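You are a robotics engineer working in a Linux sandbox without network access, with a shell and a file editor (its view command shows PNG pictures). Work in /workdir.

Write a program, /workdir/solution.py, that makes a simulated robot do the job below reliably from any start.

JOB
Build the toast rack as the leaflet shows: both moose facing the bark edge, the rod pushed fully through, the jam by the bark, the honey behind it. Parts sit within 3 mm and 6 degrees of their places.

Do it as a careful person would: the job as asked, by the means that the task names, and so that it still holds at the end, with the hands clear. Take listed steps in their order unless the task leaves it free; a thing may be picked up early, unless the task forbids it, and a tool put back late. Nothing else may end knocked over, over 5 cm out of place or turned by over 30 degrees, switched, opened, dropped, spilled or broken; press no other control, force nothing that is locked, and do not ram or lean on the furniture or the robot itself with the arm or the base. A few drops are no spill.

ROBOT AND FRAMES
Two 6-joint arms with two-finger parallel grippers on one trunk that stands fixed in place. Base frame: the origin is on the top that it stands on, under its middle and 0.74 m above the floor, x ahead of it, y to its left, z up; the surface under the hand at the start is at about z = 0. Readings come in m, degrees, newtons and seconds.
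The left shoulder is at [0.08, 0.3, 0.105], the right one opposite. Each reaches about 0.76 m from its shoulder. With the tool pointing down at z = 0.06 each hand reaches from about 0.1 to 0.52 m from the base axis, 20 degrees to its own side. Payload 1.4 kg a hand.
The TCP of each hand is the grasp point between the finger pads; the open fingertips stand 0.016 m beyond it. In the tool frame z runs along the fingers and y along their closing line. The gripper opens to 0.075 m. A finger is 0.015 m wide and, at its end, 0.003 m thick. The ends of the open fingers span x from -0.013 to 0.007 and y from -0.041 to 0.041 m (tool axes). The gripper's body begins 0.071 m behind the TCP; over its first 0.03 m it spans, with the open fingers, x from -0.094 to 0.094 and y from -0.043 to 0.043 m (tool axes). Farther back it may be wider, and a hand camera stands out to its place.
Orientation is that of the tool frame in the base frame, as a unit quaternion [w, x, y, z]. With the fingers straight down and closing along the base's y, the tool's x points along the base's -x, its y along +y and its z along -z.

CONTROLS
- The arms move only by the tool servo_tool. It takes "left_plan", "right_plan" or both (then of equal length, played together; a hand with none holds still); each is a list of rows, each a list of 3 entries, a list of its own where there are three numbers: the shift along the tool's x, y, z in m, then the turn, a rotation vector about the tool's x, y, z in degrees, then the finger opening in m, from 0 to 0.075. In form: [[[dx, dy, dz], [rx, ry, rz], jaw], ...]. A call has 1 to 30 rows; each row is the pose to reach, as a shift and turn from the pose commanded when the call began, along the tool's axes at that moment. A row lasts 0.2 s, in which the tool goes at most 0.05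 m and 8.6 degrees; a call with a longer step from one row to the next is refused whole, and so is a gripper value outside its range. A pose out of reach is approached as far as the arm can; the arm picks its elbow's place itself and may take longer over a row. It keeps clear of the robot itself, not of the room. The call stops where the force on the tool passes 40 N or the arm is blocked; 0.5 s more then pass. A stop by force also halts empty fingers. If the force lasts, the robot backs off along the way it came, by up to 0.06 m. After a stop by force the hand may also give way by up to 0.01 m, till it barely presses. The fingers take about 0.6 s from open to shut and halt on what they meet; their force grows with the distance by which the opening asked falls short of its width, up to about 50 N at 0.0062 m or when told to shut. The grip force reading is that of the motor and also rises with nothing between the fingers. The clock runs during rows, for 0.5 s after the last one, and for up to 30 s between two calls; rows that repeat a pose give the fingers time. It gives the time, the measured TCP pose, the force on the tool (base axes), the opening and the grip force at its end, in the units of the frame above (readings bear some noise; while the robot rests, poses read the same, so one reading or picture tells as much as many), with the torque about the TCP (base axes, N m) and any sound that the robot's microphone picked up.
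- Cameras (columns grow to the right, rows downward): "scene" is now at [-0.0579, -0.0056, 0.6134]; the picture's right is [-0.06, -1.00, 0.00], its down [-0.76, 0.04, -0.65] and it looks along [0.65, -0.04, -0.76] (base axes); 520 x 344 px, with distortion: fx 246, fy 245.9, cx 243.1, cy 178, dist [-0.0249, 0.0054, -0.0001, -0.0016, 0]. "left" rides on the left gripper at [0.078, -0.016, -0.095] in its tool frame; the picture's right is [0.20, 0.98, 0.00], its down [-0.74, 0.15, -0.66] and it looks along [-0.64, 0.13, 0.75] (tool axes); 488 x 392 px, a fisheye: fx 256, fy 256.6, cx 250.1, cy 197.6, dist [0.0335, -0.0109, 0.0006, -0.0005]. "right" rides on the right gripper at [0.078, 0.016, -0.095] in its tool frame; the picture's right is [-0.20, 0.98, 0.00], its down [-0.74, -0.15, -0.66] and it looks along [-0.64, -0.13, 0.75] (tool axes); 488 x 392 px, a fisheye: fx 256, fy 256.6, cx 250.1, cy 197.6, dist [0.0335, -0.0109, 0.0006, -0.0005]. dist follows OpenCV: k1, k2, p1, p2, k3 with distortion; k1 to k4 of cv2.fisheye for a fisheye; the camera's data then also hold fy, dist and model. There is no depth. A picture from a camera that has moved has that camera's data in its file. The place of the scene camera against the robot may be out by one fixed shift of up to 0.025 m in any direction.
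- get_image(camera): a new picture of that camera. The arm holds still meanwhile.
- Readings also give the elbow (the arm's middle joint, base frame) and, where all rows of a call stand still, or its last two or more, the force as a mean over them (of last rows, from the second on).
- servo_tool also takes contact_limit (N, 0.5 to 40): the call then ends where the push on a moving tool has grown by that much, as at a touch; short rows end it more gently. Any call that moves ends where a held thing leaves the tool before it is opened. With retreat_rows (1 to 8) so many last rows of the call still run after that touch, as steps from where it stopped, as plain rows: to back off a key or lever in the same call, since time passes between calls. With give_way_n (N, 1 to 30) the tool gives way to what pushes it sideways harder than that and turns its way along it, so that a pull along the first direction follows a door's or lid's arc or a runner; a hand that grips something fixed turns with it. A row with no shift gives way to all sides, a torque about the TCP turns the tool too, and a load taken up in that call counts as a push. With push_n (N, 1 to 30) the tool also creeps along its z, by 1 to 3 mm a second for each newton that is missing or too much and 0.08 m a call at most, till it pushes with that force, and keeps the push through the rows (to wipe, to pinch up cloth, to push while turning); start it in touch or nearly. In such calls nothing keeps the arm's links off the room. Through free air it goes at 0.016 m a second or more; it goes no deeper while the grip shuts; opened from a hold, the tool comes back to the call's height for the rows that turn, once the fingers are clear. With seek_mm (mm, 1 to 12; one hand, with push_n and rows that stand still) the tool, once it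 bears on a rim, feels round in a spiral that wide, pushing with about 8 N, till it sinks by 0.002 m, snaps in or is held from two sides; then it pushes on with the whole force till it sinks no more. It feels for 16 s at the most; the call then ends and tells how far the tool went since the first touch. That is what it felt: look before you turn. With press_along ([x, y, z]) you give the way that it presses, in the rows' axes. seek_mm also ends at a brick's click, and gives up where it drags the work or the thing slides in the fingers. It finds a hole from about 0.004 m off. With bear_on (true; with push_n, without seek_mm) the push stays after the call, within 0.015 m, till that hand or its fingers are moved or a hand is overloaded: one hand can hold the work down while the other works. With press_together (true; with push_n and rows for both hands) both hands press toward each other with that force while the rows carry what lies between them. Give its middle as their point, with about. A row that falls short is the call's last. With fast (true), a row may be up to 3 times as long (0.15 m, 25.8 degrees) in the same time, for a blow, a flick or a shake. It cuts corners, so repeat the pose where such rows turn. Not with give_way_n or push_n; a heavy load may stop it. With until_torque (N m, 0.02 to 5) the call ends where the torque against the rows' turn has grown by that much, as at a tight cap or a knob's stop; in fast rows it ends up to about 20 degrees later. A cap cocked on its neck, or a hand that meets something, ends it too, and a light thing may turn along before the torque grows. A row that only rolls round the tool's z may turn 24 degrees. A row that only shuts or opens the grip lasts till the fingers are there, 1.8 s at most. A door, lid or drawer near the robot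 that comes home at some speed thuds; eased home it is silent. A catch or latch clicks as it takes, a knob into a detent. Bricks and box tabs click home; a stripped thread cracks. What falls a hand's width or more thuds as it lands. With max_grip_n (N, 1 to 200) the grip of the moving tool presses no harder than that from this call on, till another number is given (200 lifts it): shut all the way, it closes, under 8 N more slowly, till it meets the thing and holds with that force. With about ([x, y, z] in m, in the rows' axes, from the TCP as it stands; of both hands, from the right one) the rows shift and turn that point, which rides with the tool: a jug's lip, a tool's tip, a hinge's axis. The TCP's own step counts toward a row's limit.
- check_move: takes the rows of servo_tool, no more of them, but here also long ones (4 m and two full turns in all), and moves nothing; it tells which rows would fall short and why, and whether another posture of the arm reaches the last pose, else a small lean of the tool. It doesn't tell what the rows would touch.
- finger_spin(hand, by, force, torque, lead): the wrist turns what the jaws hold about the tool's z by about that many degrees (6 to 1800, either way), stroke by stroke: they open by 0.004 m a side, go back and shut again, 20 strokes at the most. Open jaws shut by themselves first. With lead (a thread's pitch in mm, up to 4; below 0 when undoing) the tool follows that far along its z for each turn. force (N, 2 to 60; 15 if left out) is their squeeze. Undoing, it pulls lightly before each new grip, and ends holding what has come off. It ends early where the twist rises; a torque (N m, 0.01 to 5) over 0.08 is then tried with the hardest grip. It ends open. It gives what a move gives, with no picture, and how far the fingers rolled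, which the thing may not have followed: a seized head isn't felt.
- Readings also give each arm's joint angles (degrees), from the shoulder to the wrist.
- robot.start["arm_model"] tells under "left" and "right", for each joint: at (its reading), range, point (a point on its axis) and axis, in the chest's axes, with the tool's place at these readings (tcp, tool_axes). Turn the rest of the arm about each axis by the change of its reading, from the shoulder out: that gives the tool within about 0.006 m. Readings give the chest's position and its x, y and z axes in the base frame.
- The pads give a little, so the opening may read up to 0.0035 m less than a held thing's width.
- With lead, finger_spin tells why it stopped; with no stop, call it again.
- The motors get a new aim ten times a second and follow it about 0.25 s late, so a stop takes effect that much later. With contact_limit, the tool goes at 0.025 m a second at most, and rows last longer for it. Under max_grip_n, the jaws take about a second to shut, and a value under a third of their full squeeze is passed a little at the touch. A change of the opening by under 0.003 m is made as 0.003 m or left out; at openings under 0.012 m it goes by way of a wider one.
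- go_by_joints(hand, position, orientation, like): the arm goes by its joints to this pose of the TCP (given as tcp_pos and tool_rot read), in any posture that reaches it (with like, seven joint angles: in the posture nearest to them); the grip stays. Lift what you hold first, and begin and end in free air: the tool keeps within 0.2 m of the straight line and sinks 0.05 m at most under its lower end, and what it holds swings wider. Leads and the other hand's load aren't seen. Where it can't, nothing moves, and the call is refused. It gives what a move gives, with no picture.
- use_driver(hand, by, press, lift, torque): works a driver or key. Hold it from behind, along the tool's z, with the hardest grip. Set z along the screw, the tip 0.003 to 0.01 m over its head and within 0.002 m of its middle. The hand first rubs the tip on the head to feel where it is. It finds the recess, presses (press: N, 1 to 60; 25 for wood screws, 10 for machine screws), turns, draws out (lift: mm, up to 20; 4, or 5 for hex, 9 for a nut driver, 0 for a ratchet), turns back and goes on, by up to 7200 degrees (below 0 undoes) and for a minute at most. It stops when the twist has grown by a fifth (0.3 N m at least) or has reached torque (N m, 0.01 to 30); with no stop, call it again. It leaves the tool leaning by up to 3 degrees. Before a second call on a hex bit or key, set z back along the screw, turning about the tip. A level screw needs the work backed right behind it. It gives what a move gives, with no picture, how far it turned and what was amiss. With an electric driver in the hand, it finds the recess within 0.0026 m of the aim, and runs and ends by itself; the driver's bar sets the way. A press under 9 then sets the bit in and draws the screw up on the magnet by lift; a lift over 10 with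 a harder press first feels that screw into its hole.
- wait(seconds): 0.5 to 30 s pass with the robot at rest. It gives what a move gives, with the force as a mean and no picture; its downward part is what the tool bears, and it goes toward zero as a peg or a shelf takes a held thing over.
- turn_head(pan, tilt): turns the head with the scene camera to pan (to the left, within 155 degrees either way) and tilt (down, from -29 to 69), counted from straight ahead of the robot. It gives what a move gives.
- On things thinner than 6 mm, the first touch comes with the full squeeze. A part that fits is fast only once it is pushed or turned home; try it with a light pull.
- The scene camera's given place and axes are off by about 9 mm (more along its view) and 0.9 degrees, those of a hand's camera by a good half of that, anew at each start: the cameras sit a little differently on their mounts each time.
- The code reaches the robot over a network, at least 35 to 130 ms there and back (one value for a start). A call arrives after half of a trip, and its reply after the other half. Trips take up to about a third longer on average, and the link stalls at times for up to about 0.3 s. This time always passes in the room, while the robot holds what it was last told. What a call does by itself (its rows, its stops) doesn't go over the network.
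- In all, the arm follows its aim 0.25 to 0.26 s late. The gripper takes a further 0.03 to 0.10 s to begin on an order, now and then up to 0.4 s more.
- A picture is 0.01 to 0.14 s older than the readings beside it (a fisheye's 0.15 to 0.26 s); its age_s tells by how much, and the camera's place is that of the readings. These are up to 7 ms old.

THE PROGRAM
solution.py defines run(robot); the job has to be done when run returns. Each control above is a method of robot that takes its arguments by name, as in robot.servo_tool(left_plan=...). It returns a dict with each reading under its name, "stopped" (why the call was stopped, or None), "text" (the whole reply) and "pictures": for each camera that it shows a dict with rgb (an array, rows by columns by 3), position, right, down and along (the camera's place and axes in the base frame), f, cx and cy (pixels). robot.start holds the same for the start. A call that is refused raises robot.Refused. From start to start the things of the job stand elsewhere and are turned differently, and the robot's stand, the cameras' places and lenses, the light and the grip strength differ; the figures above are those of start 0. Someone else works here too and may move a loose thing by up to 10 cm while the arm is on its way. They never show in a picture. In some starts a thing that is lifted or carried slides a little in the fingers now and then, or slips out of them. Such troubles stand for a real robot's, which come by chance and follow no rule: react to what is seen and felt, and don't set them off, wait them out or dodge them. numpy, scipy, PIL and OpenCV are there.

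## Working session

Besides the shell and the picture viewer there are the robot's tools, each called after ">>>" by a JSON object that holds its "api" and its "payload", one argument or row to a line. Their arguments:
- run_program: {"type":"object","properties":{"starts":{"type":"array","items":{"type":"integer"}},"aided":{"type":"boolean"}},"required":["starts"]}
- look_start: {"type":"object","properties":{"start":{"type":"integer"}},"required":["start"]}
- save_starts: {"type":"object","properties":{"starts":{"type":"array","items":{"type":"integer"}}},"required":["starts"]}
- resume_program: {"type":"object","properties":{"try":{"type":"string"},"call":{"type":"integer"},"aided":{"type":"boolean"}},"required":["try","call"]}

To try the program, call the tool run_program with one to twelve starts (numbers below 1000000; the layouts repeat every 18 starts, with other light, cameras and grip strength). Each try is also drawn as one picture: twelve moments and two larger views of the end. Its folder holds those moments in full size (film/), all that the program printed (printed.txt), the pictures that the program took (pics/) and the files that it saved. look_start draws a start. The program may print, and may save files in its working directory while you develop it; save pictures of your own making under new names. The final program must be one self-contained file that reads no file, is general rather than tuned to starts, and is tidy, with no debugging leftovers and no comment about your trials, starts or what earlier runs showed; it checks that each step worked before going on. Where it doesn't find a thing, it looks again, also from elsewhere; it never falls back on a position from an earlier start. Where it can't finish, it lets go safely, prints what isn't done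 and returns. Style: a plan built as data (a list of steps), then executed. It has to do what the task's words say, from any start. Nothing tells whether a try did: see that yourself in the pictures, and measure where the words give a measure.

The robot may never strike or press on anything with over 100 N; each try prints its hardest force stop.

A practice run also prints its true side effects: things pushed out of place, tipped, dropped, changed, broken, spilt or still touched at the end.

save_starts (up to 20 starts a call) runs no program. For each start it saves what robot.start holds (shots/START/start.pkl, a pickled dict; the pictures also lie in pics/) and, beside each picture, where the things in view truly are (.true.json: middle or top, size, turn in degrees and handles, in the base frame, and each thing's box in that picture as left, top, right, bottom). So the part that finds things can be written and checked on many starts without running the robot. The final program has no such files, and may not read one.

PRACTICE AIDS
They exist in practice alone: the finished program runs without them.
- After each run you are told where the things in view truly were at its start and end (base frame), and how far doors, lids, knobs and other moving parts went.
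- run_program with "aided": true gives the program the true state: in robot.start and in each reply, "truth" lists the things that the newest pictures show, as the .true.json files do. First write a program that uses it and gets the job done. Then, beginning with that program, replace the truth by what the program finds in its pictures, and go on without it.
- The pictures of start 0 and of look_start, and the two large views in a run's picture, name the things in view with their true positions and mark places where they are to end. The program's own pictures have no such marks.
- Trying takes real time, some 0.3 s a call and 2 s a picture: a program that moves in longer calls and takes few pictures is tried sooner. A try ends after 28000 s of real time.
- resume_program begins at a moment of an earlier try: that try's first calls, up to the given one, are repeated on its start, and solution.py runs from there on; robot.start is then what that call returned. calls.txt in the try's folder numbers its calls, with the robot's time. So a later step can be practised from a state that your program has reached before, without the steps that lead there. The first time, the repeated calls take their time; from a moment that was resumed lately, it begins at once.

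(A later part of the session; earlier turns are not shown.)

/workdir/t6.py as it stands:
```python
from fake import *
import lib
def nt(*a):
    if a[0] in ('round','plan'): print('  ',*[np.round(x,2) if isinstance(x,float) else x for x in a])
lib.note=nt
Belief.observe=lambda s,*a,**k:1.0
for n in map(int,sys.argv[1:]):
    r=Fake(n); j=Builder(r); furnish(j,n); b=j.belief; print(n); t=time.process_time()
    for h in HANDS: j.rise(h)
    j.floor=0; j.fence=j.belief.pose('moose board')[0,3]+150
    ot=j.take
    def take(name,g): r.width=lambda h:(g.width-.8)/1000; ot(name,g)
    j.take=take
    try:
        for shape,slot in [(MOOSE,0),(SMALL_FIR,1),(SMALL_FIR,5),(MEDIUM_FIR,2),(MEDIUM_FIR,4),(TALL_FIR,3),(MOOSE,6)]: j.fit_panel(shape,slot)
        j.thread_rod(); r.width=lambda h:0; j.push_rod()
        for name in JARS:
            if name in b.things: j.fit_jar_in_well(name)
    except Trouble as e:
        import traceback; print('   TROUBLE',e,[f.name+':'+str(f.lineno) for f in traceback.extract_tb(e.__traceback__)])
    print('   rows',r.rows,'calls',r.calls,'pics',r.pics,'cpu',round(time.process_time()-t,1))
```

```bash
cd /workdir; cat src/f_move.py src/g_look.py
```

```text
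# ---------------------------------------------------------------- moving

def hand_balls(hand, gap):
    """Centres and radii of balls that stand for a hand; the fingers are points on their surface."""
    elbow, knee, tip, pad, heel, far = FINGER
    lines = [[FINGER_ROOT[1], elbow, knee, tip, (-9, 2.6, 15), (-26, 7.4, -12), (-50, 24.5, -53), FINGER_ROOT[3]],
             [FINGER_ROOT[0], (7, 1, -12), pad, heel, far, FINGER_ROOT[2]],
             [(-1, 2.6, 15), (-4, 7.4, -12), (-12, 24.5, -53)], [(-15, 7.4, -12), (-31, 24.5, -53)]]
    finger = np.concatenate([along(line, 7.0, closed=False)[0] for line in lines] + [[tip, pad, heel]]) + (0, gap / 2, 0)
    balls = [(*point * (1, side, 1), 0) for point in finger for side in (1, -1)]
    balls += [(x, y, -85, 19) for x in (-7, -31, -55, -79) for y in (-36, -12, 12, 36)]
    balls += [(-44, 0, z, 32) for z in (-120, -145, -170)]
    side = 1 if hand == "right" else -1
    balls += [(96, 19 * side, -116, 25)] + [(x, 0.15 * (x + 44) * side, -127, 9) for x in (0, 20, 40, 60)]
    return np.array(balls)


def arm_balls(arm, joints):
    """Balls for the forearm and wrist, and balls for the upper arm and its foot."""
    links = arm.links(joints)
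    foot, shoulder, elbow, wrist, knuckle = (link[..., :3, 3] for link in links[:5])

    def chain(a, b, count, radius):
        centres = np.moveaxis(np.linspace(a, b, count), 0, -2)
        return np.concatenate([centres, np.full(centres.shape[:-1] + (1,), radius)], -1)
    return (np.concatenate([chain(elbow, wrist, 8, 38), chain(wrist, knuckle, 3, 42)], -2),
            np.concatenate([chain(foot, shoulder, 4, 48), chain(shoulder, elbow, 8, 38)], -2))


def other_hand(hand):
    return HANDS[1 - HANDS.index(hand)]


def coarse(balls):
    """All true balls, but only some of the points."""
    radii = balls[..., 3].reshape(-1, balls.shape[-2])[0]
    return balls[..., (radii > 0) | (np.arange(len(radii)) % 9 == 0), :]


def gap_between(balls, others):
    lengths = norm(balls[..., :, None, :3] - others[..., None, :, :3], axis=-1)
    return (lengths - balls[..., :, None, 3] - others[..., None, :, 3]).min((-1, -2))


class Motion:
    """Moves the hands to true poses, around what is believed to stand on the table."""

    HEAD_POST = np.array([(-20 - z / 15, 0, z, 45) for z in range(0, 600, 40)])

    def __init__(self, robot):
        self.robot = robot
        self.arms = {hand: Arm(robot.start, hand) for hand in HANDS}
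        self.belief = Belief(self.arms)
        self.asked = {hand: OPEN for hand in HANDS}
        self.held = {hand: None for hand in HANDS}
        self.parked = {hand: False for hand in HANDS}
        self.gap, self.mount = {}, {}
        self.floor, self.fence = 170.0, np.inf
        self.rng = np.random.default_rng(0)
        self.read(robot.start)
        for hand in HANDS:
            self.mount[hand] = inv(self.arms[hand].pose(self.belief.joints[hand])) @ camera_pose(robot.start["pictures"][hand])
            self.belief.put(hand + " camera", hand, self.mount[hand], spread((3.5, 3.5, 6), 0.4))

    def read(self, reply):
        self.reply, self.joints, self.moved = reply, {}, True
        for hand in HANDS:
            pose = frame(Rotation.from_quat(np.roll(reply[hand + "_tool_rot"], -1)).as_matrix(),
                         np.array(reply[hand + "_tcp_pos"]) * 1000)
            self.joints[hand], self.gap[hand] = self.arms[hand].joints(pose), reply[hand + "_finger_gap"] * 1000
        self.present()

    def present(self):
        """Brings the belief back to the newest readings."""
        for hand in HANDS:
            self.belief.note_joints(hand, self.joints[hand])

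    def picture(self, hand):
        data = self.robot.get_image(camera=hand)["pictures"][hand]
        self.joints[hand] = self.arms[hand].joints(camera_pose(data) @ inv(self.mount[hand]))
        self.present()
        return Picture(data, hand, self.joints, self.gap)

    def leeway(self, hand, joints):
        """Degrees that the motors have left at true joint angles."""
        return self.arms[hand].leeway(joints - self.belief.joint_error(hand, joints))

    def clearance(self, hand, joints, gap=None, load=None, but=(), alone=False):
        """Least distance of arm, hand and load, a (shape, pose in the hand), from all else at each of the joint angles."""
        arm, held = self.arms[hand], self.held[hand]
        if load is None and held:
            load = self.belief.things[held].shape, self.belief.things[held].local
        local = hand_balls(hand, self.gap[hand] if gap is None else gap)
        if load:
            local = np.r_[local, np.insert(apply(load[1], load[0].cloud), 3, 0, 1)]
        centres = apply(arm.pose(joints), local[:, :3])
        tool = np.concatenate([centres, np.broadcast_to(local[:, 3:], centres.shape[:-1] + (1,))], -1)
        fore, upper = arm_balls(arm, joints)
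        balls = np.concatenate([tool, fore], -2)
        room = np.minimum(balls[..., 2] - self.floor, (self.fence + balls[..., 2] * 0.6 - balls[..., 0]) * 0.85) - balls[..., 3]
        for _, shape, back in self.belief.solids(but=[held, *but]):
            points = apply(back, balls[..., :3])
            near = (np.abs(points - shape.middle) - np.ptp(shape.corners, axis=0) / 2).max(-1) < balls[..., 3] + 30
            room[near] = np.minimum(room[near], shape.distance(points[near]) - balls[near, 3])
        other, fixed = other_hand(hand), self.HEAD_POST
        if not alone:
            theirs = hand_balls(other, self.gap[other])
            theirs[:, :3] = apply(self.belief.pose(other), theirs[:, :3])
            fixed = np.concatenate([coarse(theirs), *arm_balls(self.arms[other], self.belief.true_joints(other)), fixed])
        return np.minimum.reduce([room.min(-1), gap_between(coarse(balls), fixed) - 10, gap_between(coarse(tool), upper) + 5,
                                  np.full(len(room), 30.0)])

    def travelled(self, hand, joints):
        """Millimetres that the hand sweeps from each of the joint angles to the next."""
        return norm(np.diff(apply(self.arms[hand].pose(joints), [(0, 0, 60), (100, 0, -120), (-90, 0, -90)]), axis=0), axis=-1).max(-1)

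    def route(self, hand, goal):
        """Joint angles from here to the goal that keep clear of everything, or None."""
        arm, ends = self.arms[hand], np.array([self.belief.true_joints(hand), goal])
        places, rooms = arm.pose(ends)[:, :3, 3], self.clearance(hand, ends)

        def clear(joints):
            away = norm(arm.pose(joints)[:, None, :3, 3] - places, axis=-1)
            return self.clearance(hand, joints) >= np.minimum((rooms + 0.25 * away).min(1), 16) - 1.5

        def leg(a, b):
            return np.linspace(a, b, int(self.travelled(hand, np.linspace(a, b, 5)).sum() / 9) + 2)

        if clear(leg(*ends)).all():
            return leg(*ends)
        for width in (1.0, 1.5, 2.0):
            nodes = [ends[0] + (ends[1] - ends[0]) * self.rng.random((150, 1))
                     + width * self.rng.normal((0, -10, -3, -12, 0, 0), (8, 9, 10, 14, 12, 15), (150, 6))]
            for pose in arm.pose(ends):
                sideways = self.rng.normal(0, 45, (50, 3)) + (0, 0, 45)
                sideways -= np.outer(sideways @ pose[:3, 1], pose[:3, 1])
                nodes.append(arm.joints(frame(origin=sideways) @ pose @ turn("y", self.rng.normal(0, 10 * width, 50))))
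            nodes = np.concatenate(nodes)
            nodes = nodes[self.leeway(hand, nodes) > 2]
            nodes = np.r_[ends, nodes[clear(nodes)]]
            costs = norm((nodes[:, None] - nodes) * (1.5, 1.5, 1.2, 0.8, 0.6, 0.4), axis=-1) ** 1.3 + 25
            legs = {}
            while len(legs) < 120:
                _, before = dijkstra(costs, indices=1, return_predecessors=True)
                order = [0]
                while order[-1] > 1 or len(order) == 1:
                    order.append(before[order[-1]])
                if order[-1] < 0:
                    break
                for pair in zip(order, order[1:]):
                    if pair not in legs:
                        legs[pair] = leg(*nodes[list(pair)])
                        if not clear(legs[pair]).all():
                            costs[pair] = costs[pair[::-1]] = np.inf
                            break
                else:
                    return np.concatenate([ends[:1]] + [legs[pair][1:] for pair in zip(order, order[1:])])
        return None

    def follow(self, hand, joints, **options):
        """Plays true joint angles, one to a row; tells whether all of them were played."""
        arm, self.parked[hand] = self.arms[hand], False
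        read = joints - self.belief.joint_error(hand, joints - self.belief.joint_error(hand, joints))
        poses, last = arm.pose(read), arm.pose(self.joints[hand])
        for first in range(0, len(poses), 30):
            twists = to_twist(inv(last) @ poses[first:first + 30])
            rows = [[list(twist[:3] / 1000), list(np.degrees(twist[3:])), self.asked[hand] / 1000] for twist in twists]
            self.read(self.robot.servo_tool(**{hand + "_plan": rows}, **options))
            last = poses[first:first + 30][-1]
            if self.held[hand] and self.gap[hand] < 2.5:
                name, self.held[hand] = self.held[hand], None
                self.belief.forget(name)
                raise Trouble(f"the {name} slipped out of the {hand} hand")
            if self.reply["stopped"] or any("out of reach" in key for key in self.reply):
                return False
        return True

    def paced(self, hand, joints, speeds):
        """Spreads rows along a path for the given speeds in millimetres a second, easing in and out."""
        lengths = self.travelled(hand, joints)
        turns = np.degrees(norm(to_twist(inv(self.arms[hand].pose(joints[:-1])) @ self.arms[hand].pose(joints[1:]))[:, 3:], axis=1))
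        clock = np.r_[0, np.cumsum(np.maximum(lengths / (0.2 * speeds), turns / 7) + 1e-6)]
        count = int(clock[-1]) + 1
        ticks = np.r_[0.4, np.arange(1, count), count - 0.3, count] * clock[-1] / count
        return np.stack([np.interp(ticks, clock, column) for column in joints.T], -1)

    def slide(self, hand, *goals, speed=60.0, **options):
        """Goes straight from pose to pose."""
        arm, poses = self.arms[hand], [self.belief.pose(hand)]
        for goal in goals:
            start, twist = poses[-1], to_twist(inv(poses[-1]) @ goal)
            poses += list(start @ from_twist(np.linspace(0, 1, int(norm(twist / spread(8, 4))) + 2)[1:, None] * twist))
        joints = arm.joints(np.array(poses))
        if np.isnan(joints).any():
            raise Trouble(f"the {hand} arm cannot reach that far")
        return self.follow(hand, self.paced(hand, joints, speed), **options)

    def travel(self, hand, goal, gap=None):
        """Goes to a pose by a clear route, slowly where things are near; the fingers narrow before it or widen after it."""
        target = self.arms[hand].joints(goal)
        if gap is not None and gap < self.asked[hand]:
            self.set_gap(hand, gap)
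        for _ in range(3):
            joints = self.route(hand, target) if self.leeway(hand, target) > 0 else None
            if joints is None:
                break
            speeds = np.clip(self.clearance(hand, joints[1:]) * 7, 50, 150 if self.held[hand] else 210)
            if self.follow(hand, self.paced(hand, joints, speeds)):
                if gap is not None and gap > self.asked[hand]:
                    self.set_gap(hand, gap)
                return
        raise Trouble(f"the {hand} hand found no clear way")

    def set_gap(self, hand, gap, **options):
        self.asked[hand] = gap
        self.read(self.robot.servo_tool(**{hand + "_plan": [[[0, 0, 0], [0, 0, 0], gap / 1000]] * 2}, **options))


# ---------------------------------------------------------------- looking

class Surveyor(Motion):
    """Chooses viewpoints, and finds the things of the job."""

    def __init__(self, robot):
        super().__init__(robot)
        self.album = []

    def snap(self, hand, *names, least=0.5):
        """Takes a picture from where the hand is; gives those of the named things that fit in it."""
        self.rest()
        self.album.append(self.picture(hand))
        return [name for name in names if self.belief.observe(self.album[-1], name, least)]

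    def view(self, hand, target, distance=(220, 330), slant=(10, 50), heading=(-180, 180), unlike=()):
        """Takes the camera to where it sees a point in the free part of its picture, unlike the given pictures."""
        arm, count = self.arms[hand], 5000
        self.make_way(hand)
        mount = self.belief.things[hand + " camera"].local
        draw = lambda limits: self.rng.uniform(*limits, count)
        headings, lengths = draw(heading), draw(distance)
        sights = shift(*target) @ turn("z", headings) @ turn("y", -draw(slant)) @ turn("z", draw((-40, 40))) @ DOWN
        cameras = sights @ shift(z=-lengths) @ turn("z", 90) @ turn("x", -draw((12, 28))) @ turn("y", draw((-15, 15)))
        tools = cameras @ inv(mount)
        joints = arm.joints(tools)
        usable = (arm.leeway(joints) > 7) & (np.minimum(tools[:, 2, 3], cameras[:, 2, 3] - 20) > self.floor + 37)
        costs = lengths / 100 + norm(joints - self.belief.true_joints(hand), axis=1) / 150
        for picture in unlike:
            if picture.hand == hand:
                apart = norm(cameras[:, :3, 3] - (arm.pose(picture.joints[hand]) @ mount)[:3, 3], axis=1)
                costs += 3 * np.exp(-apart / 70) + 3 * np.exp(-norm(joints - picture.joints[hand], axis=1) / 35)
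        order = [k for k in np.argsort(costs) if usable[k]][:320]
        for group in (np.array(order[k:k + 40]) for k in range(0, len(order), 40)):
            for k in group[self.clearance(hand, joints[group]) > 20][:2]:
                try:
                    self.travel(hand, arm.pose(joints[k]))
                except Trouble:
                    continue
                return True
        return False

    def rest(self):
        """Lets the arms settle after a move."""
        if self.moved:
            self.read(self.robot.wait(seconds=0.5))
            self.moved = False

    def rise(self, hand):
        """Lifts a hand straight up above all that may stand on the table."""
        pose = self.belief.pose(hand)
        swing = turn("z", -self.joints[hand][0])
        for lean in (20, 25, 30, 35, 40):
            goal = frame((swing @ turn("y", -lean) @ inv(swing) @ pose)[:3, :3], (*pose[:2, 3], 215))
            if self.leeway(hand, self.arms[hand].joints(goal)) > 6:
                break
        self.slide(hand, goal, speed=150)

    def stand_by(self, hand):
        """Takes a hand to its own side, high above the parts."""
        side = 1 if hand == "left" else -1
        self.travel(hand, shift(*self.arms[hand].base) @ turn("z", 18 * side) @ shift(230, 0, 235) @ turn("y", -25) @ DOWN)
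        self.parked[hand] = True

    def make_way(self, hand):
        """Takes the other hand out of the way unless it holds something."""
        other = other_hand(hand)
        if not self.parked[other] and not self.held[other]:
            self.stand_by(other)

    def calibrate_camera(self, hand):
        """Learns how the camera sits on the hand from the fingers, seen against the wall."""
        fits = 0
        for lean, gap in ((55, OPEN), (55, 30), (40, OPEN), (65, 50), (25, OPEN)):
            self.asked[hand] = gap
            self.travel(hand, shift(*self.arms[hand].base) @ shift(300, 0, 290) @ turn("y", -lean - 15) @ DOWN)
            fits += len(self.snap(hand, hand, least=0.7))
            if fits == 2:
                return
        raise Trouble(f"the {hand} camera does not see its fingers")

    def find_block(self, hand):
        """Finds the block with one hand, and learns that arm's errors from several views of it."""
        belief, side, first = self.belief, 1 if hand == "left" else -1, len(self.album)
        for attempt, y in enumerate((100, 0, 200, -120, 50, 150)):
            known = "block" in belief.things
            centre = belief.pose("block")[:3, 3] if known else np.array([310, y * side, BLOCK_HEIGHT])
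            if not self.view(hand, centre, distance=(260, 400), slant=(10, 55), unlike=self.album[first:]):
                continue
            self.snap(hand)
            picture = self.album[-1]
            yaws = np.arange(-45, 46, 3) if attempt < 4 else np.arange(-180, 180, 3)
            if known:
                yaws = yaw_of(belief.pose("block")) + np.arange(-12, 13, 3)
            attitudes = [shift(z=BLOCK_HEIGHT + rise) @ turn("z", yaw) for yaw in yaws for rise in (-18, -9, 0, 9, 18)]
            for _, guess in sweep(belief, [picture], [(BLOCK, np.eye(4))], attitudes, centre, 75 if known else (130, 210))[:5]:
                if not known:
                    belief.put("block", None, shift(z=BLOCK_HEIGHT - guess[2, 3]) @ guess, spread((60, 60, 0.3), (0.1, 0.1, 20)), BLOCK)
                if belief.observe(picture, "block", 0.7, guess):
                    for _ in range(4):
                        if self.view(hand, belief.pose("block")[:3, 3], distance=(200, 400), slant=(5, 55), unlike=self.album[first:]):
                            self.snap(hand, "block", least=0.65)
                    return
            if not known:
                belief.forget("block")
        raise Trouble(f"the {hand} camera did not find the block")

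    def find_board(self, name, side):
        """Finds a parts board, which usually lies to the given side of the block, by what stands on it."""
        belief, packing = self.belief, PACKING[name]
        for offset in (280, 330, 220, -280):
            centre = belief.pose("block")[:3, 3] + (30, offset * side, 10)
            hand, first = self.nearest_hand(centre), len(self.album)
            for _ in range(3):
                if self.view(hand, centre, distance=(250, 360), slant=(35, 62), heading=(-45, 45), unlike=self.album[first:]):
                    self.snap(hand, "block", least=0.65)
            pictures = self.album[first:]
            attitudes = [turn("z", yaw) for yaw in np.arange(-30, 31, 2.5)]
            for _, guess in sweep(belief, pictures, list(packing.values()), attitudes, centre - (40, 0, 0), (90, 120))[:2]:
                belief.put(name, None, guess, spread((5, 5, 0.3), (0.1, 0.1, 2.5)), BOARD)
                for part, (shape, local) in packing.items():
                    belief.put(part, name, local, spread((0.4, 0.4, 0.3), (0.7, 0.2, 0.6)) if part != "rod" else spread(2, 1), shape)
                seen = {part for picture in pictures for part in packing if belief.observe(picture, part)}
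                if len(seen) >= len(packing) - 1:
                    return
                belief.forget(name)
        raise Trouble(f"the {name} was not found")

    def fit_jar(self, name, pictures, near, extent=45):
        """Fits a jar that stands, leans or lies near a place."""
        shape = JARS[name]
        standing = [shift(z=z) for z in (24.5, 34.5)]
        leaning = [shift(z=30) @ turn("z", yaw) @ turn("x", 18) for yaw in range(0, 360, 30)]
        lying = [shift(z=z) @ turn("z", yaw) @ turn("x", 90) for yaw in range(0, 360, 15) for z in (21.5, 31.5)]
        best = 0.5, None
        for attitudes, sigma, bonus in ((standing, (1, 1), 0.04), (leaning, (5, 5), 0), (lying, (1.5, 6), 0)):
            for _, guess in sweep(self.belief, pictures, [(shape, np.eye(4))], attitudes, near, extent)[:2]:
                trial = self.belief.copy()
                trial.put(name, None, guess, spread(2.5, (*sigma, 0.1)), shape)
                shares = sorted(trial.observe(picture, name, 0.4) for picture in pictures)[-3:]
                if len(shares) > 1 and shares[-2]:
                    best = max(best, (np.mean(shares) + bonus, trial), key=lambda entry: entry[0])
        if best[1]:
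            vars(self.belief).update(vars(best[1]))
        self.present()
        return bool(best[1])

    def find_jar(self, name, first=0):
        """Looks for a jar by its colour, in the pictures from the first on and then all over the table."""
        tone = JARS[name].colour
        tried = []
        for place in [None] + [(x, y, 0) for y in (350, 550, 150, -50, -250) for x in (230, 430)]:
            if place:
                first = len(self.album)
                if self.view(self.nearest_hand(place), place, distance=(250, 420), slant=(10, 55)):
                    self.snap(self.nearest_hand(place))
            for spot in coloured_spots(self.belief, self.album[first:], tone, STRONG[tone])[:4]:
                taken = [shape.distance(apply(back, [spot]))[0] for _, shape, back in self.belief.solids(but=[name]) if tone in shape.tones]
                if min(taken, default=99) < 25 or any(norm(spot - other) < 30 for other in tried) or not 80 < spot[0] < 560:
                    continue
                tried.append(spot)
                if self.fit_jar(name, self.close_views(self.nearest_hand(spot), spot, 3), spot):
                    return
        raise Trouble(f"the {name} was not found")

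    def close_views(self, hand, target, count, distance=(170, 380), slant=(10, 55), **limits):
        """Pictures of a place from several sides, each tied to the block and the panels that it shows."""
        first = len(self.album)
        for _ in range(count):
            if self.view(hand, target, distance, slant, unlike=self.album[first:], **limits):
                self.snap(hand, *self.landmarks(), least=0.75)
        return self.album[first:]

    def landmarks(self):
        return [name for name, thing in self.belief.things.items()
                if isinstance(thing.shape, Prism) and thing.shape is not BOARD and thing.parent not in HANDS]

    def nearest_hand(self, point):
        return min(HANDS, key=lambda hand: norm(self.arms[hand].base - point))


def yaw_of(pose):
    return np.degrees(np.arctan2(pose[1, 0], pose[0, 0]))
```

```bash
cd /workdir; cat src/h_hold.py src/i_panel.py src/j_rod.py src/z_dev.py x2.py
```

```text
# ---------------------------------------------------------------- taking and leaving

UP = np.array([0.0, 0.0, 1.0])

# Where a thing is to stand: what carries it, and its pose there.
Place = namedtuple("Place", "parent local")

# A hand's pose in a thing's frame, and the thing's width between the fingers.
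Grip = namedtuple("Grip", "hand pose width")

LIFT = 22.0


def coming_gap(width):
    return min(width + 26, OPEN - 4)


def leaving_gap(width):
    return width + 7


class Handler(Surveyor):
    """Takes things up, sets them into their places and lets them go."""

    def pose_at(self, place):
        return self.belief.pose(place.parent) @ place.local

    def offset(self, name, place):
        """The twist from a place to a thing."""
        return to_twist(inv(self.pose_at(place)) @ self.belief.pose(name))

    def margins(self, hand, name, poses, grips, gap, lift=LIFT):
        """How well each grip suits a thing at its pose: 1 is roomy, and below 0 it cannot be done."""
        arm, shape, tools = self.arms[hand], self.belief.things[name].shape, poses @ grips
        joints, balls = arm.joints(tools), hand_balls(hand, gap)
        margins = (np.minimum(self.leeway(hand, joints), self.leeway(hand, arm.joints(shift(z=lift) @ tools))) - 2.5) / 10
        usable = np.flatnonzero(margins > 0)
        for some in (usable[k:k + 300] for k in range(0, len(usable), 300)):
            own = shape.distance(apply(np.broadcast_to(grips, tools.shape)[some], balls[:, :3])) - balls[:, 3]
            room = np.minimum(self.clearance(hand, joints[some], gap, but=[name], alone=True), own[:, balls[:, 3] > 0].min(1))
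            margins[some] = np.minimum(margins[some], np.where(own.min(1) > 1, (room - 1.5) / 6, -1))
        return np.minimum(margins, 1)

    def way_out(self, hand, tool, gap=None, room=18.0):
        """The pose, straight up or back from a tight spot, at which the hand has room to travel."""
        arm, lengths, best = self.arms[hand], np.arange(0, 130, 5.0), (-np.inf, tool)
        for way in (UP, unit(UP - tool[:3, 2]), -tool[:3, 2], unit(-tool[:3, 2] * (1, 1, 0.3))):
            tools = frame(origin=way * lengths[:, None]) @ tool
            joints = arm.joints(tools)
            count = np.cumprod(self.leeway(hand, joints) > 1.5).sum()
            if count:
                rooms = self.clearance(hand, joints[:count], gap)
                least = np.minimum.accumulate(np.minimum(rooms, 7))
                merits = np.where(least > min(rooms[0], 4) - 2.5, np.minimum(rooms, room) + least - lengths[:count] / 60 + way[2], -np.inf)
                best = max(best, (merits.max(), tools[merits.argmax()]), key=lambda entry: entry[0])
        return best[1]

    def look(self, hand, *names):
        """Refreshes the places of the named things and of all that stands near; gives those of the named that were seen."""
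        eye = self.belief.pose(hand + " camera")[:3, 3]
        near = [name for name in self.landmarks() if name not in names and norm(self.belief.pose(name)[:3, 3] - eye) < 300]
        seen = self.snap(hand, *names, least=0.5)
        for name in near:
            self.belief.observe(self.album[-1], name, 0.75)
        return seen

    def take(self, name, grip):
        """Grips a thing and lifts it out of its place."""
        belief, hand = self.belief, grip.hand
        miss = lambda: to_twist(inv(belief.pose(name) @ grip.pose) @ belief.pose(hand))
        self.make_way(hand)
        gap = coming_gap(grip.width)
        self.travel(hand, self.way_out(hand, belief.pose(name) @ grip.pose, gap), gap)
        note("before", self.look(hand, name))
        for _ in range(3):
            self.slide(hand, belief.pose(name) @ grip.pose, speed=50)
            seen = self.look(hand, name)
            note("at", seen, miss() * (1, 1, 1, 57.3, 57.3, 57.3))
            if norm(miss() / spread((3, 1.5, 3), 1.5), np.inf) < 1:
                break
        self.set_gap(hand, 0.0)
        if not grip.width - 4 < self.gap[hand] < grip.width + 2:
            raise Trouble(f"the fingers missed the {name}")
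        pose, tool = belief.pose(name), grip.pose @ from_twist(miss() * (1, 0, 1, 0, 1, 0))
        belief.put(name, hand, inv(tool), spread((0.7, 0.25, 0.7), (0.3, 0.7, 0.3)), about=tool)
        self.held[hand] = name
        way = pose[:3, 2] if pose[2, 2] > 0.9 else UP
        self.slide(hand, frame(origin=way * LIFT) @ belief.pose(hand), speed=25)

    def leave(self, hand, parent):
        """Opens the fingers a little and draws the hand away; the thing then rides on the parent."""
        name, self.held[hand] = self.held[hand], None
        self.belief.hand_over(name, parent)
        self.set_gap(hand, leaving_gap(self.gap[hand] + 0.8))
        self.slide(hand, self.way_out(hand, self.belief.pose(hand)), speed=50)

    def carrying(self, hand, pose):
        """The tool's pose when what it holds is at a pose."""
        return pose @ inv(self.belief.things[self.held[hand]].local)

    def second_opinion(self, hand, **limits):
        """Looks at what a hand holds with the other hand's camera."""
        name, other = self.held[hand], other_hand(hand)
        target = apply(self.belief.pose(name), [self.belief.things[name].shape.middle])[0]
        return self.view(other, target, **limits) and self.look(other, name)

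    def insert(self, hand, place, tolerance):
        """Lines up what is held over a slot or well and lowers it until it bears."""
        belief, name = self.belief, self.held[hand]
        foot = shift(z=belief.things[name].shape.corners[:, 2].min())
        tool = lambda height: self.carrying(hand, self.pose_at(place) @ shift(z=height))
        self.travel(hand, self.way_out(hand, tool(LIFT)))
        belief.loosen(name, spread((1.0, 0.1, 1.0), (0.1, 1.5, 0.1)), inv(belief.things[name].local))
        note("way in", self.look(hand, place.parent, name))
        for attempt in range(4):
            for _ in range(4):
                self.slide(hand, tool(TAB_DEPTH + 4), speed=40)
                seen = self.look(hand, place.parent, name)
                miss = to_twist(inv(self.pose_at(place) @ shift(z=TAB_DEPTH + 4) @ foot) @ belief.pose(name) @ foot)
                note("hover", len(seen), miss * (1, 1, 1, 57.3, 57.3, 57.3))
                if norm(miss / tolerance, np.inf) < 1:
                    break
            done = self.slide(hand, tool(TAB_DEPTH - 1), tool(-2), speed=12, contact_limit=8)
            note("down", done, self.offset(name, place) * (1, 1, 1, 57.3, 57.3, 57.3), self.reply[hand + "_ft_force"])
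            if self.offset(name, place)[2] < 5:
                self.leave(hand, place.parent)
                belief.put(name, place.parent, place.local, spread((0.5, 0.5, 1), (1.5, 0.5, 0.7)))
                note("placed", name, self.look(hand, name), self.offset(name, place) * (1, 1, 1, 57.3, 57.3, 57.3))
                return
        raise Trouble(f"the {name} did not go in")


# ---------------------------------------------------------------- panels

def panel_grips(shape):
    """Tool poses on a panel's faces, and how little each is liked."""
    top = shape.corners[:, 2].max()
    spots = [(0, 49), (-18, 56), (-22, 67)] if shape is MOOSE else [(0, z) for z in np.arange(46, top - 7, 6)]
    table = np.array([(x, z, side, tilt) for x, z in spots for side in (0, 180) for tilt in range(-20, 75, 5)]).T
    x, z, side, tilt = table
    grips = shift(x, 0, z) @ turn("z", side) @ turn("y", -tilt) @ DOWN
    return grips, np.abs(tilt - 25) / 250 + (z + np.abs(x)) / 400


class PanelFitter(Handler):
    """Moves panels from seat to slot."""

    def free_seats(self):
        standing = [self.belief.pose(name)[:3, 3] for name in self.landmarks() if name != "block"]
        places = [Place(board, seat) for board in PACKING for seat in SEATS]
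        return [place for place in places if norm(standing - self.pose_at(place)[:3, 3], axis=1).min() > 15]

    def transfers(self, name, goal):
        """The best moves that take a panel to a slot, by way of free seats if need be: their margin and (grip, place)."""
        shape = self.belief.things[name].shape
        grips, dislikes = panel_grips(shape)
        turned = lambda place: [place, Place(place.parent, place.local @ turn("z", 180))]

        def rate(pose, gap):
            return np.concatenate([self.margins(hand, name, pose, grips, gap) for hand in HANDS])

        def link(taking, place, leaving):
            margins = np.minimum(taking, leaving)
            best = np.argmax(np.where(margins > 0, margins - np.tile(dislikes, 2), -9))
            return margins[best], [(Grip(HANDS[best // len(grips)], grips[best % len(grips)], THICKNESS), place)]

        ends = [(place, rate(self.pose_at(place), leaving_gap(THICKNESS))) for place in turned(goal)[:1 if shape is MOOSE else 2]]
        fronts, stops, best = [(1.0, [], rate(self.belief.pose(name), coming_gap(THICKNESS)))], None, (-1.0, [])
        for detours in range(3):
            for so_far, moves, taking in fronts:
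                for end in ends:
                    margin, last = link(taking, *end)
                    best = max(best, (min(margin, so_far) * 0.3 ** detours, moves + last), key=lambda entry: entry[0])
            if best[0] > 0.3 ** (detours + 1):
                break
            stops = stops or [(place, rate(self.pose_at(place), coming_gap(THICKNESS))) for seat in self.free_seats() for place in turned(seat)]
            fronts = [max(((min(so_far, margin), moves + last, stop[1]) for so_far, moves, taking in fronts
                           for margin, last in [link(taking, *stop)]), key=lambda entry: entry[0]) for stop in stops]
        return best

    def fit_panel(self, shape, slot):
        belief, goal = self.belief, Place("block", SLOTS[slot])
        loose = [name for name, thing in belief.things.items() if thing.shape is shape and thing.parent != "block"]
        loose.sort(key=lambda name: -norm(self.offset(name, Place("block", SLOTS[3]))[:3]))
        options = [(name, *self.transfers(name, goal)) for name in loose]
        name, margin, moves = max(options, key=lambda option: min(option[1], 0.4))
        if margin <= 0:
            raise Trouble(f"no grip takes the {name} to slot {slot + 1}")
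        note("plan", name, margin, [(g.hand, g.pose[:3, 3], round(np.degrees(np.arccos(-g.pose[2, 2]))), p.parent) for g, p in moves])
        for grip, place in moves:
            self.take(name, grip)
            self.insert(grip.hand, place, spread((0.6, 0.5, 2.5), (1.2, 1.0, 0.7)))


# ---------------------------------------------------------------- rod and jars

ROD_HOME = Place("block", SLOTS[-1] @ shift(0, -THICKNESS / 2, HOLE_HEIGHT) @ turn("x", -90))


def rod_at(depth):
    """The place of the rod with its point so far past the face of the last moose."""
    return Place("block", ROD_HOME.local @ shift(z=depth - ROD_LENGTH))


class Builder(PanelFitter):
    """Adds the round things, which may be gripped and set down at any turn about their axis."""

    def round_grip(self, name, grips, dislikes, width, places):
        """The best grip on a round thing, and the turn about its axis at which that grip suits all the places."""
        turns = turn("z", np.arange(0, 360, 10.0))
        around = (turns[:, None] @ grips).reshape(-1, 4, 4)
        best = 0.0, None, None
        for hand in HANDS:
            def rate(pose, gap, lift):
                tools = pose @ around
                level = np.abs(tools[:, 2, 1]) / 2 + (1 + tools[:, 2, 2]) / 5
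                return (self.margins(hand, name, pose, around, gap, lift) * (1 - level / 2)).reshape(len(turns), -1)
            taking = rate(self.belief.pose(name), coming_gap(width), LIFT)
            if taking.max() <= 0:
                continue
            leaving = np.min([rate(self.pose_at(place), leaving_gap(width), LIFT) for place in places], 0)
            merits = np.minimum(taking.max(0), leaving.max(0)) * (1 - dislikes)
            k = merits.argmax()
            first, last = turns[taking[:, k].argmax()], turns[leaving[:, k].argmax()]
            best = max(best, (merits[k], Grip(hand, first @ grips[k], width), last @ inv(first)), key=lambda entry: entry[0])
        if not best[1]:
            raise Trouble(f"no grip takes the {name} to its place")
        note("round", name, best[0], best[1].hand, to_twist(self.belief.pose(name) @ best[1].pose @ DOWN) * (1, 1, 1, 57.3, 57.3, 57.3),
             to_twist(self.pose_at(places[0]) @ best[2] @ best[1].pose @ DOWN) * (1, 1, 1, 57.3, 57.3, 57.3))
        return best[1:]

    def rod_depth(self):
        return self.offset("rod", rod_at(0))[2]

    def thread_rod(self):
        """Takes the rod by its knob and feeds it through the holes until the panels carry it."""
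        belief = self.belief
        side, lean = np.array([(side, lean) for side in (0, 180) for lean in range(0, 45, 5)]).T
        grips = shift(z=-11) @ turn("y", 90 - lean) @ turn("z", side) @ shift(z=-6)
        grip, roll = self.round_grip("rod", grips, np.abs(lean - 15) / 200, 18.0, [rod_at(-15), rod_at(115)])
        hand, other = grip.hand, other_hand(grip.hand)
        place = lambda depth: Place("block", rod_at(depth).local @ roll)
        tool = lambda depth: self.carrying(hand, self.pose_at(place(depth)))
        self.take("rod", grip)
        self.travel(hand, self.way_out(hand, tool(-25)))
        belief.loosen("rod", spread((2.0, 0.1, 2.0), (0.1, 3, 0.1)), inv(belief.things["rod"].local))
        self.look(hand, "block", "rod")
        self.slide(hand, tool(-20), speed=40)
        note("own", self.look(hand, "block", "rod"))
        target, yaw = self.pose_at(rod_at(-40))[:3, 3] + self.pose_at(ROD_HOME)[:3, 2] * ROD_LENGTH, yaw_of(belief.pose("block"))
        for slant in ((5, 35), (55, 80)):
            note("helper", self.view(other, target, (180, 330), slant, (yaw - 55, yaw + 30)) and self.look(other, "block", "rod"))
        for depth, tries in ((-6, 4), (20, 2), (50, 2), (82, 2), (115, 1)):
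            for _ in range(tries):
                done = self.slide(hand, tool(depth), speed=20, contact_limit=10)
                if depth > 0:
                    belief.loosen("block", spread((0.3, 0.5, 0), (0, 0, 0.2)))
                seen = self.look(other, "block", "rod"), self.look(hand, "block", "rod")
                tip = to_twist(inv(self.pose_at(place(depth)) @ shift(z=ROD_LENGTH)) @ belief.pose("rod") @ shift(z=ROD_LENGTH))
                note("rod", depth, done, seen, tip * (1, 1, 1, 57.3, 57.3, 57.3), self.reply[hand + "_ft_force"])
                if norm(tip / spread((1.2, 1.2, 4), (0.8, 0.8, 10)), np.inf) < 1:
                    break
            if self.rod_depth() < depth - 6:
                raise Trouble("the rod caught on a panel")
        depth = self.rod_depth()
        self.leave(hand, "block")
        belief.put("rod", "block", rod_at(depth).local, spread((0.7, 0.7, 2), (0.7, 0.7, 0.1)))
        note("left", self.look(other, "block", "rod"), self.offset("rod", ROD_HOME) * (1, 1, 1, 57.3, 57.3, 57.3))

    def push_rod(self):
        """Pushes the knob home with shut fingers."""
        belief, tips = self.belief, hand_balls("left", 0)
        side, lean = np.array([(side, lean) for side in (0, 90, 180, 270) for lean in range(5, 55, 5)]).T
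        pushes = turn("y", 90 - lean) @ turn("z", side) @ shift(z=-12)
        points = apply(pushes, tips[tips[:, 3] == 0, :3])
        lead = np.where(norm(points[..., :2], axis=-1) < 9, points[..., 2], -99).max(1)
        pushes = shift(z=-KNOB_LENGTH - lead - 8) @ pushes
        grip, roll = self.round_grip("rod", pushes, np.abs(lean - 30) / 200, -7.0, [rod_at(ROD_LENGTH + 8)])
        hand, other = grip.hand, other_hand(grip.hand)
        tool = lambda depth: self.pose_at(rod_at(depth)) @ roll @ grip.pose
        self.make_way(hand)
        self.travel(hand, self.way_out(hand, tool(self.rod_depth()), 0.0), 0.0)
        self.look(hand, "block", "rod")
        self.slide(hand, tool(self.rod_depth()), speed=40)
        self.look(hand, "block", "rod")
        self.slide(hand, tool(self.rod_depth() + 4), tool(ROD_LENGTH + 8 + 1.5), speed=20, contact_limit=10)
        self.look(hand, "block")
        self.slide(hand, tool(ROD_LENGTH - 8), speed=40)
        self.slide(hand, self.way_out(hand, belief.pose(hand)), speed=50)
        belief.put("rod", "block", ROD_HOME.local, spread((0.7, 0.7, 3), (0.5, 0.5, 0.1)))
        target, yaw = self.pose_at(ROD_HOME)[:3, 3], yaw_of(belief.pose("block"))
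        self.view(hand, target, (150, 260), (20, 70), (yaw, yaw + 45))
        note("pushed", self.look(hand, "block", "rod"), self.offset("rod", ROD_HOME) * (1, 1, 1, 57.3, 57.3, 57.3))

    def fit_jar_in_well(self, name):
        well = Place("block", shift(*WELLS[name], JAR_HEIGHT / 2 - WELL_DEPTH))
        height, tilt = np.array([(height, tilt) for height in (20, 12, 4) for tilt in range(-60, 61, 15)]).T
        grips = shift(z=height) @ turn("y", tilt) @ DOWN
        grip, roll = self.round_grip(name, grips, np.abs(tilt) / 200 + height / 100, 42.6, [well])
        self.take(name, grip)
        self.insert(grip.hand, Place("block", well.local @ roll), spread((1.0, 1.0, 2.5), (2.5, 2.5, 20)))

# ================================================================ DEV ONLY
import pickle as _pk, time as _time, traceback as _tb, zlib as _z
np.set_printoptions(precision=1, suppress=True, linewidth=200)
_LOG = []; _EV = []; _JOB = []; _T0 = _time.process_time()
class _Rec:
    def __init__(s, robot): s._r = robot; s.start = robot.start; s.Refused = robot.Refused; s.truth = {}; _LOG.append(('start', {}, robot.start)); s.n = 0
    def __getattr__(s, name):
        def call(**k):
            r = getattr(s._r, name)(**k); _LOG.append((name, k, r)); s.n = len(_LOG) - 1
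            if r.get('stopped') or any('out of reach' in a for a in r): note('STOP', r.get('stopped'), [a for a in r if 'reach' in a])
            return r
        return call
def note(*a): 
    t = ' '.join(str(np.round(x, 2)) if isinstance(x, float) else str(x) for x in a); _EV.append(dict(kind='note', n=len(_LOG) - 1, text=t))
def say(*a): note(*a); print(len(_LOG) - 1, *a)
_pi = Picture.__init__
def _pinit(s, *a): _pi(s, *a); s.n = len(_LOG) - 1
Picture.__init__ = _pinit
_fo = fit_outline; _last = {}
def fit_outline(picture, shape, pose, cov, visible, guess=None):
    f = _fo(picture, shape, pose, cov, visible, guess); now = pose @ from_twist(f.twist)
    o = visible(picture.outline(shape, now), f.twist); d = dict(fit=tuple(f), pose=now, maha=f.twist @ np.linalg.solve(cov, f.twist), sd=np.sqrt(np.diag(cov)))
    if len(o.points):
        px, n = picture.trace(o, now); off, found = picture.edges(px, n, o.tones, 2.0); d.update(px=px, off=off, found=found, px0=picture.trace(o, pose)[0])
    _last.clear(); _last.update(d); return f
_ob = Belief.observe
def _observe(s, picture, name, *a, **k):
    ok = _ob(s, picture, name, *a, **k); _EV.append(dict(_last, kind='fit', n=len(_LOG) - 1, pic=picture.n, hand=picture.hand, name=name, ok=ok, joints=picture.joints, gap=picture.gaps,
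        poses={t: s.pose(t) for t in list(s.things) + list(HANDS)})); return ok
Belief.observe = _observe
def _save():
    job = _JOB[0] if _JOB else None
    state = dict(errors=job.belief.errors, poses={t: job.belief.pose(t) for t in job.belief.things}, mounts={h: to_twist(inv(job.mount[h]) @ job.belief.things[h + ' camera'].local) for h in HANDS}) if job else {}
    _pk.dump(dict(log=_LOG, ev=_EV, state=state), open('log.pkl', 'wb')); print('cpu', round(_time.process_time() - _T0), 'calls', len(_LOG))
_mi = Motion.__init__
def _minit(s, robot): _JOB.append(s); _mi(s, robot)
Motion.__init__ = _minit
_run = globals().get('run')
def run(robot):
    try: (globals().get('experiment') or _run)(_Rec(robot))
    except Exception: print(_tb.format_exc()[-1500:])
    finally: _save()
def _dump(j, tag):
    b = j.belief; shapes = {id(v): k for k, v in globals().items() if isinstance(v, Solid)}
    th = {n: (t.parent, t.local, n if n in JARS else shapes.get(id(t.shape)), t.rows) for n, t in b.things.items()}
    keep = {k: v for k, v in j.__dict__.items() if k not in ('robot', 'arms', 'belief', 'album', 'reply', 'rng')}
    _pk.dump(dict(things=th, cov=b.cov, errors=b.errors, joints=b.joints, attrs=keep, start={k: _START[0][k] for k in ('arm_model', 'chest position')}), open(f'cp_{tag}_{len(_LOG) - 1}.pkl', 'wb'))
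_START = []
def _restore(cls, robot):
    S = _pk.loads(_CP); j = cls.__new__(cls); _JOB.append(j); _START.append(S['start']); j.__dict__.update(S['attrs']); j.robot = robot; j.album = []; j.rng = np.random.default_rng(0)
    j.arms = {h: Arm(S['start'], h) for h in HANDS}; b = j.belief = Belief(j.arms); b.cov, b.errors, b.joints = S['cov'], S['errors'], S['joints']
    b.things = {n: Thing(p, l, JARS.get(s) or globals().get(s or ''), r) for n, (p, l, s, r) in S['things'].items()}; j.moved = True; j.rest(); return j
def survey(cls, robot):
    if '_CP' in globals(): return _restore(cls, robot)
    j = cls(robot); _START.append(robot.start)
    for h in HANDS: j.rise(h)
    for h in HANDS: j.calibrate_camera(h)
    for h in HANDS: j.find_block(h)
    j.find_board('moose board',1); j.find_board('fir board',-1)
    j.floor=65; j.fence=j.belief.pose('moose board')[0,3]+150
    for n in JARS: j.find_jar(n)
    j.floor=0; _dump(j, 'survey'); return j
def experiment(robot):
    j=survey(Builder,robot); b=j.belief
    for shape,slot in [(MOOSE,0),(SMALL_FIR,1),(SMALL_FIR,5),(MEDIUM_FIR,2),(MEDIUM_FIR,4),(TALL_FIR,3),(MOOSE,6)]:
        if not any(t.parent=='block' and t.shape is shape and norm(t.local[:3,3]-SLOTS[slot][:3,3])<9 for t in b.things.values()):
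            j.fit_panel(shape,slot); _dump(j,f'slot{slot}')
    if b.things['rod'].parent!='block': j.thread_rod(); _dump(j,'thread')
    if j.rod_depth()<165: j.push_rod(); _dump(j,'push')
    for n in JARS:
        if b.things[n].parent!='block': j.fit_jar_in_well(n); _dump(j,n)
```

```bash
cd /workdir; cat show.py calls.py fake.py t7.py; ls runs/012_start14 | head -40; ls runs/012_start3 | head -40
```

```text
"""show.py RUN [list A B] | [pics n1 n2 ..] """
import sys,pickle,numpy as np,cv2,glob
np.set_printoptions(precision=1,suppress=True,linewidth=220)
def load(run): return pickle.load(open(glob.glob(f'/workdir/runs/{run}*/log.pkl' if 'start' not in run else f'/workdir/runs/{run}/log.pkl')[0],'rb'))
def listing(D,a=0,b=10**9,only=None):
    for e in D['ev']:
        if a<=e['n']<=b:
            if e['kind']=='note': print(e['n'],'#',e['text'])
            elif only!='notes' and not (only=='bad' and e['ok']): f=e['fit']; print(e['n'],f"p{e['pic']}",e['hand'][0],e['name'],'ok' if e['ok'] else 'NO',f[2],f"{f[3]:.2f} m{e['maha']:.0f}",f[0]*[1,1,1,57.3,57.3,57.3])
def image(D,n,s=1.5,crop=None,marks=True):
    p=list(D['log'][n][2]['pictures'].values())[0]; im=(255*(p['rgb'][:,:,::-1]/255.)**0.7).astype(np.uint8); im=cv2.resize(im,None,fx=s,fy=s,interpolation=cv2.INTER_CUBIC)
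    last={}
    for e in D['ev']:
        if e['kind']=='fit' and e['pic']==n and 'px' in e: last[e['name']]=e
    for e in last.values() if marks else []:
        for x,x0,o,f in zip(e['px'],e['px0'],e['off'],e['found']):
            c=((0,255,0) if e['ok'] else (0,255,255)) if f and abs(o)<.9 else (0,0,255)
            cv2.circle(im,tuple(np.round((x+.5)*s-.5).astype(int).tolist()),1 if s>2 else 0,c,-1 if s>2 else 2)
    im=np.ascontiguousarray(im[::-1,::-1])
    if crop: im=np.ascontiguousarray(im[int(crop[1]*s):int(crop[3]*s),int(crop[0]*s):int(crop[2]*s)])
    cv2.putText(im,str(n),(5,22),0,0.7,(0,255,255),2); return im
def sheet(ims,cols,out='/workdir/v/a.png'):
    ims=list(ims)
    while len(ims)%cols: ims.append(ims[0]*0)
    cv2.imwrite(out,np.vstack([np.hstack(ims[r*cols:r*cols+cols]) for r in range(len(ims)//cols)]))
def allpics(D,a=0,b=10**9): return [i for i,e in enumerate(D['log']) if e[0]=='get_image' and a<=i<=b]
if __name__=='__main__':
    D=load(sys.argv[1]); m=sys.argv[2]; a=[int(x) for x in sys.argv[3:]]
    if m in('list','notes','bad'): listing(D,*a,only=m)
    elif m=='range': ids=allpics(D,*a); c=3 if len(ids)<=6 else 4 if len(ids)<=12 else 5; sheet([image(D,n,{3:1.2,4:.9,5:.75}[c]) for n in ids],c)
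    elif m=='pics': c=min(len(a),2 if len(a)<=4 else 3); sheet([image(D,n,{1:2.5,2:1.7,3:1.2}[c]) for n in a],c)
def state(D):
    S=D['state']; print({k:(tuple(np.round(v[:3,3]).astype(int).tolist()),round(float(np.degrees(np.arctan2(v[1,0],v[0,0]))),1)) for k,v in S['poses'].items() if 'b' in k or k in('jam','honey')})
    with np.printoptions(precision=2): print(np.hstack([S['errors']['left'],S['errors']['right']])); print({h:v*[1,1,1,57.3,57.3,57.3] for h,v in S['mounts'].items()})
from show import *
D=load(sys.argv[1]); a,b=map(int,sys.argv[2:4]); key=sys.argv[4] if len(sys.argv)>4 else None
for n in range(a,min(b+1,len(D['log']))):
    name,k,r=D['log'][n]; h='left' if 'left_plan' in k else 'right' if 'right_plan' in k else None
    if h: print(n,f"{r['time']:.1f}",h[0],len(k[h+'_plan']),np.array(k[h+'_plan'][-1][0])*1000,round(k[h+'_plan'][-1][2]*1000),{a:b for a,b in k.items() if 'plan' not in a and a!='press_along'},'tcp',np.array(r[h+'_tcp_pos'])*1000,'F',r[h+'_ft_force'],'gap',r[h+'_finger_gap'],r[h+'_finger_force'],(r['stopped'] or '')[:90],[f'{a}:{b}' for a,b in r.items() if not a.startswith(('left_','right_','chest','head')) and a not in('time','text','stopped','pictures','truth')])
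    elif name=='get_image' and key: print(n,'   ',[(t['centre'],t['yaw'],t['tilt']) for t in r.get('truth',[]) if key in t['name']])
"""kinematic stand-in for planning tests"""
import pickle,sys,time,numpy as np, lib
from lib import *
from feas import truth
np.set_printoptions(precision=1,suppress=True,linewidth=200)
class Fake:
    class Refused(Exception): pass
    def __init__(s,n):
        s.start=pickle.load(open(f'shots/{n}/start.pkl','rb')); s.r=dict(s.start); s.rows=0; s.calls=0; s.pics=0
        s.P={h:frame(Rotation.from_quat(np.roll(s.r[h+'_tool_rot'],-1)).as_matrix(),np.array(s.r[h+'_tcp_pos'])*1000) for h in HANDS}
        s.K={h:inv(s.P[h])@camera_pose(s.start['pictures'][h]) for h in HANDS}; s.width=lambda h:0.006
    def servo_tool(s,**k):
        s.calls+=1
        for h in HANDS:
            rows=k.get(h+'_plan')
            if rows:
                assert len(rows)<=30; M=[np.eye(4)]+[from_twist(np.r_[np.array(r[0])*1000,np.radians(r[1])]) for r in rows]
                d=to_twist(inv(np.array(M[:-1]))@np.array(M[1:])); assert norm(d[:,:3],axis=1).max()<50 and np.degrees(norm(d[:,3:],axis=1)).max()<8.6,d
                s.P[h]=s.P[h]@M[-1]; s.r[h+'_tcp_pos']=s.P[h][:3,3]/1000; s.r[h+'_tool_rot']=np.roll(Rotation.from_matrix(s.P[h][:3,:3]).as_quat(),1); s.r[h+'_finger_gap']=max(rows[-1][2],s.width(h)); s.rows+=len(rows)
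        return dict(s.r)
    def wait(s,seconds): s.calls+=1; return dict(s.r)
    def get_image(s,camera):
        s.pics+=1; C=s.P[camera]@s.K[camera]; return {'pictures':{camera:dict(s.start['pictures'][camera],position=C[:3,3]/1000,right=C[:3,0],down=C[:3,1],along=C[:3,2])}}
def furnish(j,n,jars=True):
    T={t['name']:t for t in truth(n)}; b=j.belief; sg=spread(.1,.1)
    P=lambda n,z:shift(*np.array(T[n]['centre'][:2])*1000,z)@turn('z',T[n]['yaw']+90)
    b.put('block',None,P('slotted maple block',34),sg,BLOCK)
    for name,t in (('moose board','moose parts board'),('fir board','fir parts board')):
        b.put(name,None,P(t,0),sg,BOARD)
        for part,(shape,local) in PACKING[name].items(): b.put(part,name,local,sg,shape)
    for name in JARS if jars else ():
        t=T.get(f'mini {name} jar')
        if t: b.put(name,None,shift(*np.array(t['centre'])*1000)@turn('z',t['yaw']+90)@turn('x',t['tilt']),sg,JARS[name])
    return T
from fake import *
import lib
lib.note=lambda *a:None
Belief.observe=lambda s,*a,**k:1.0
ro=Motion.route
def route(s,h,g):
    r=ro(s,h,g)
    if r is None:
        e=np.array([s.belief.true_joints(h),g]); print('FAIL',h,e,s.clearance(h,e),s.leeway(h,e),s.arms[h].pose(e)[:,:3,3],s.gap[h],s.asked[h],s.held)
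    return r
Motion.route=route
exec(open('t6.py').read().split("Belief.observe=lambda s,*a,**k:1.0")[1])
calls.txt
cp_slot0_109.pkl
cp_slot1_136.pkl
cp_survey_86.pkl
film
film.png
log.pkl
pics
printed.txt
solution.py
calls.txt
cp_slot0_111.pkl
cp_slot1_138.pkl
cp_slot2_192.pkl
cp_slot3_236.pkl
cp_slot4_216.pkl
cp_slot5_165.pkl
cp_slot6_259.pkl
cp_survey_85.pkl
film
film.png
log.pkl
pics
printed.txt
solution.py
```

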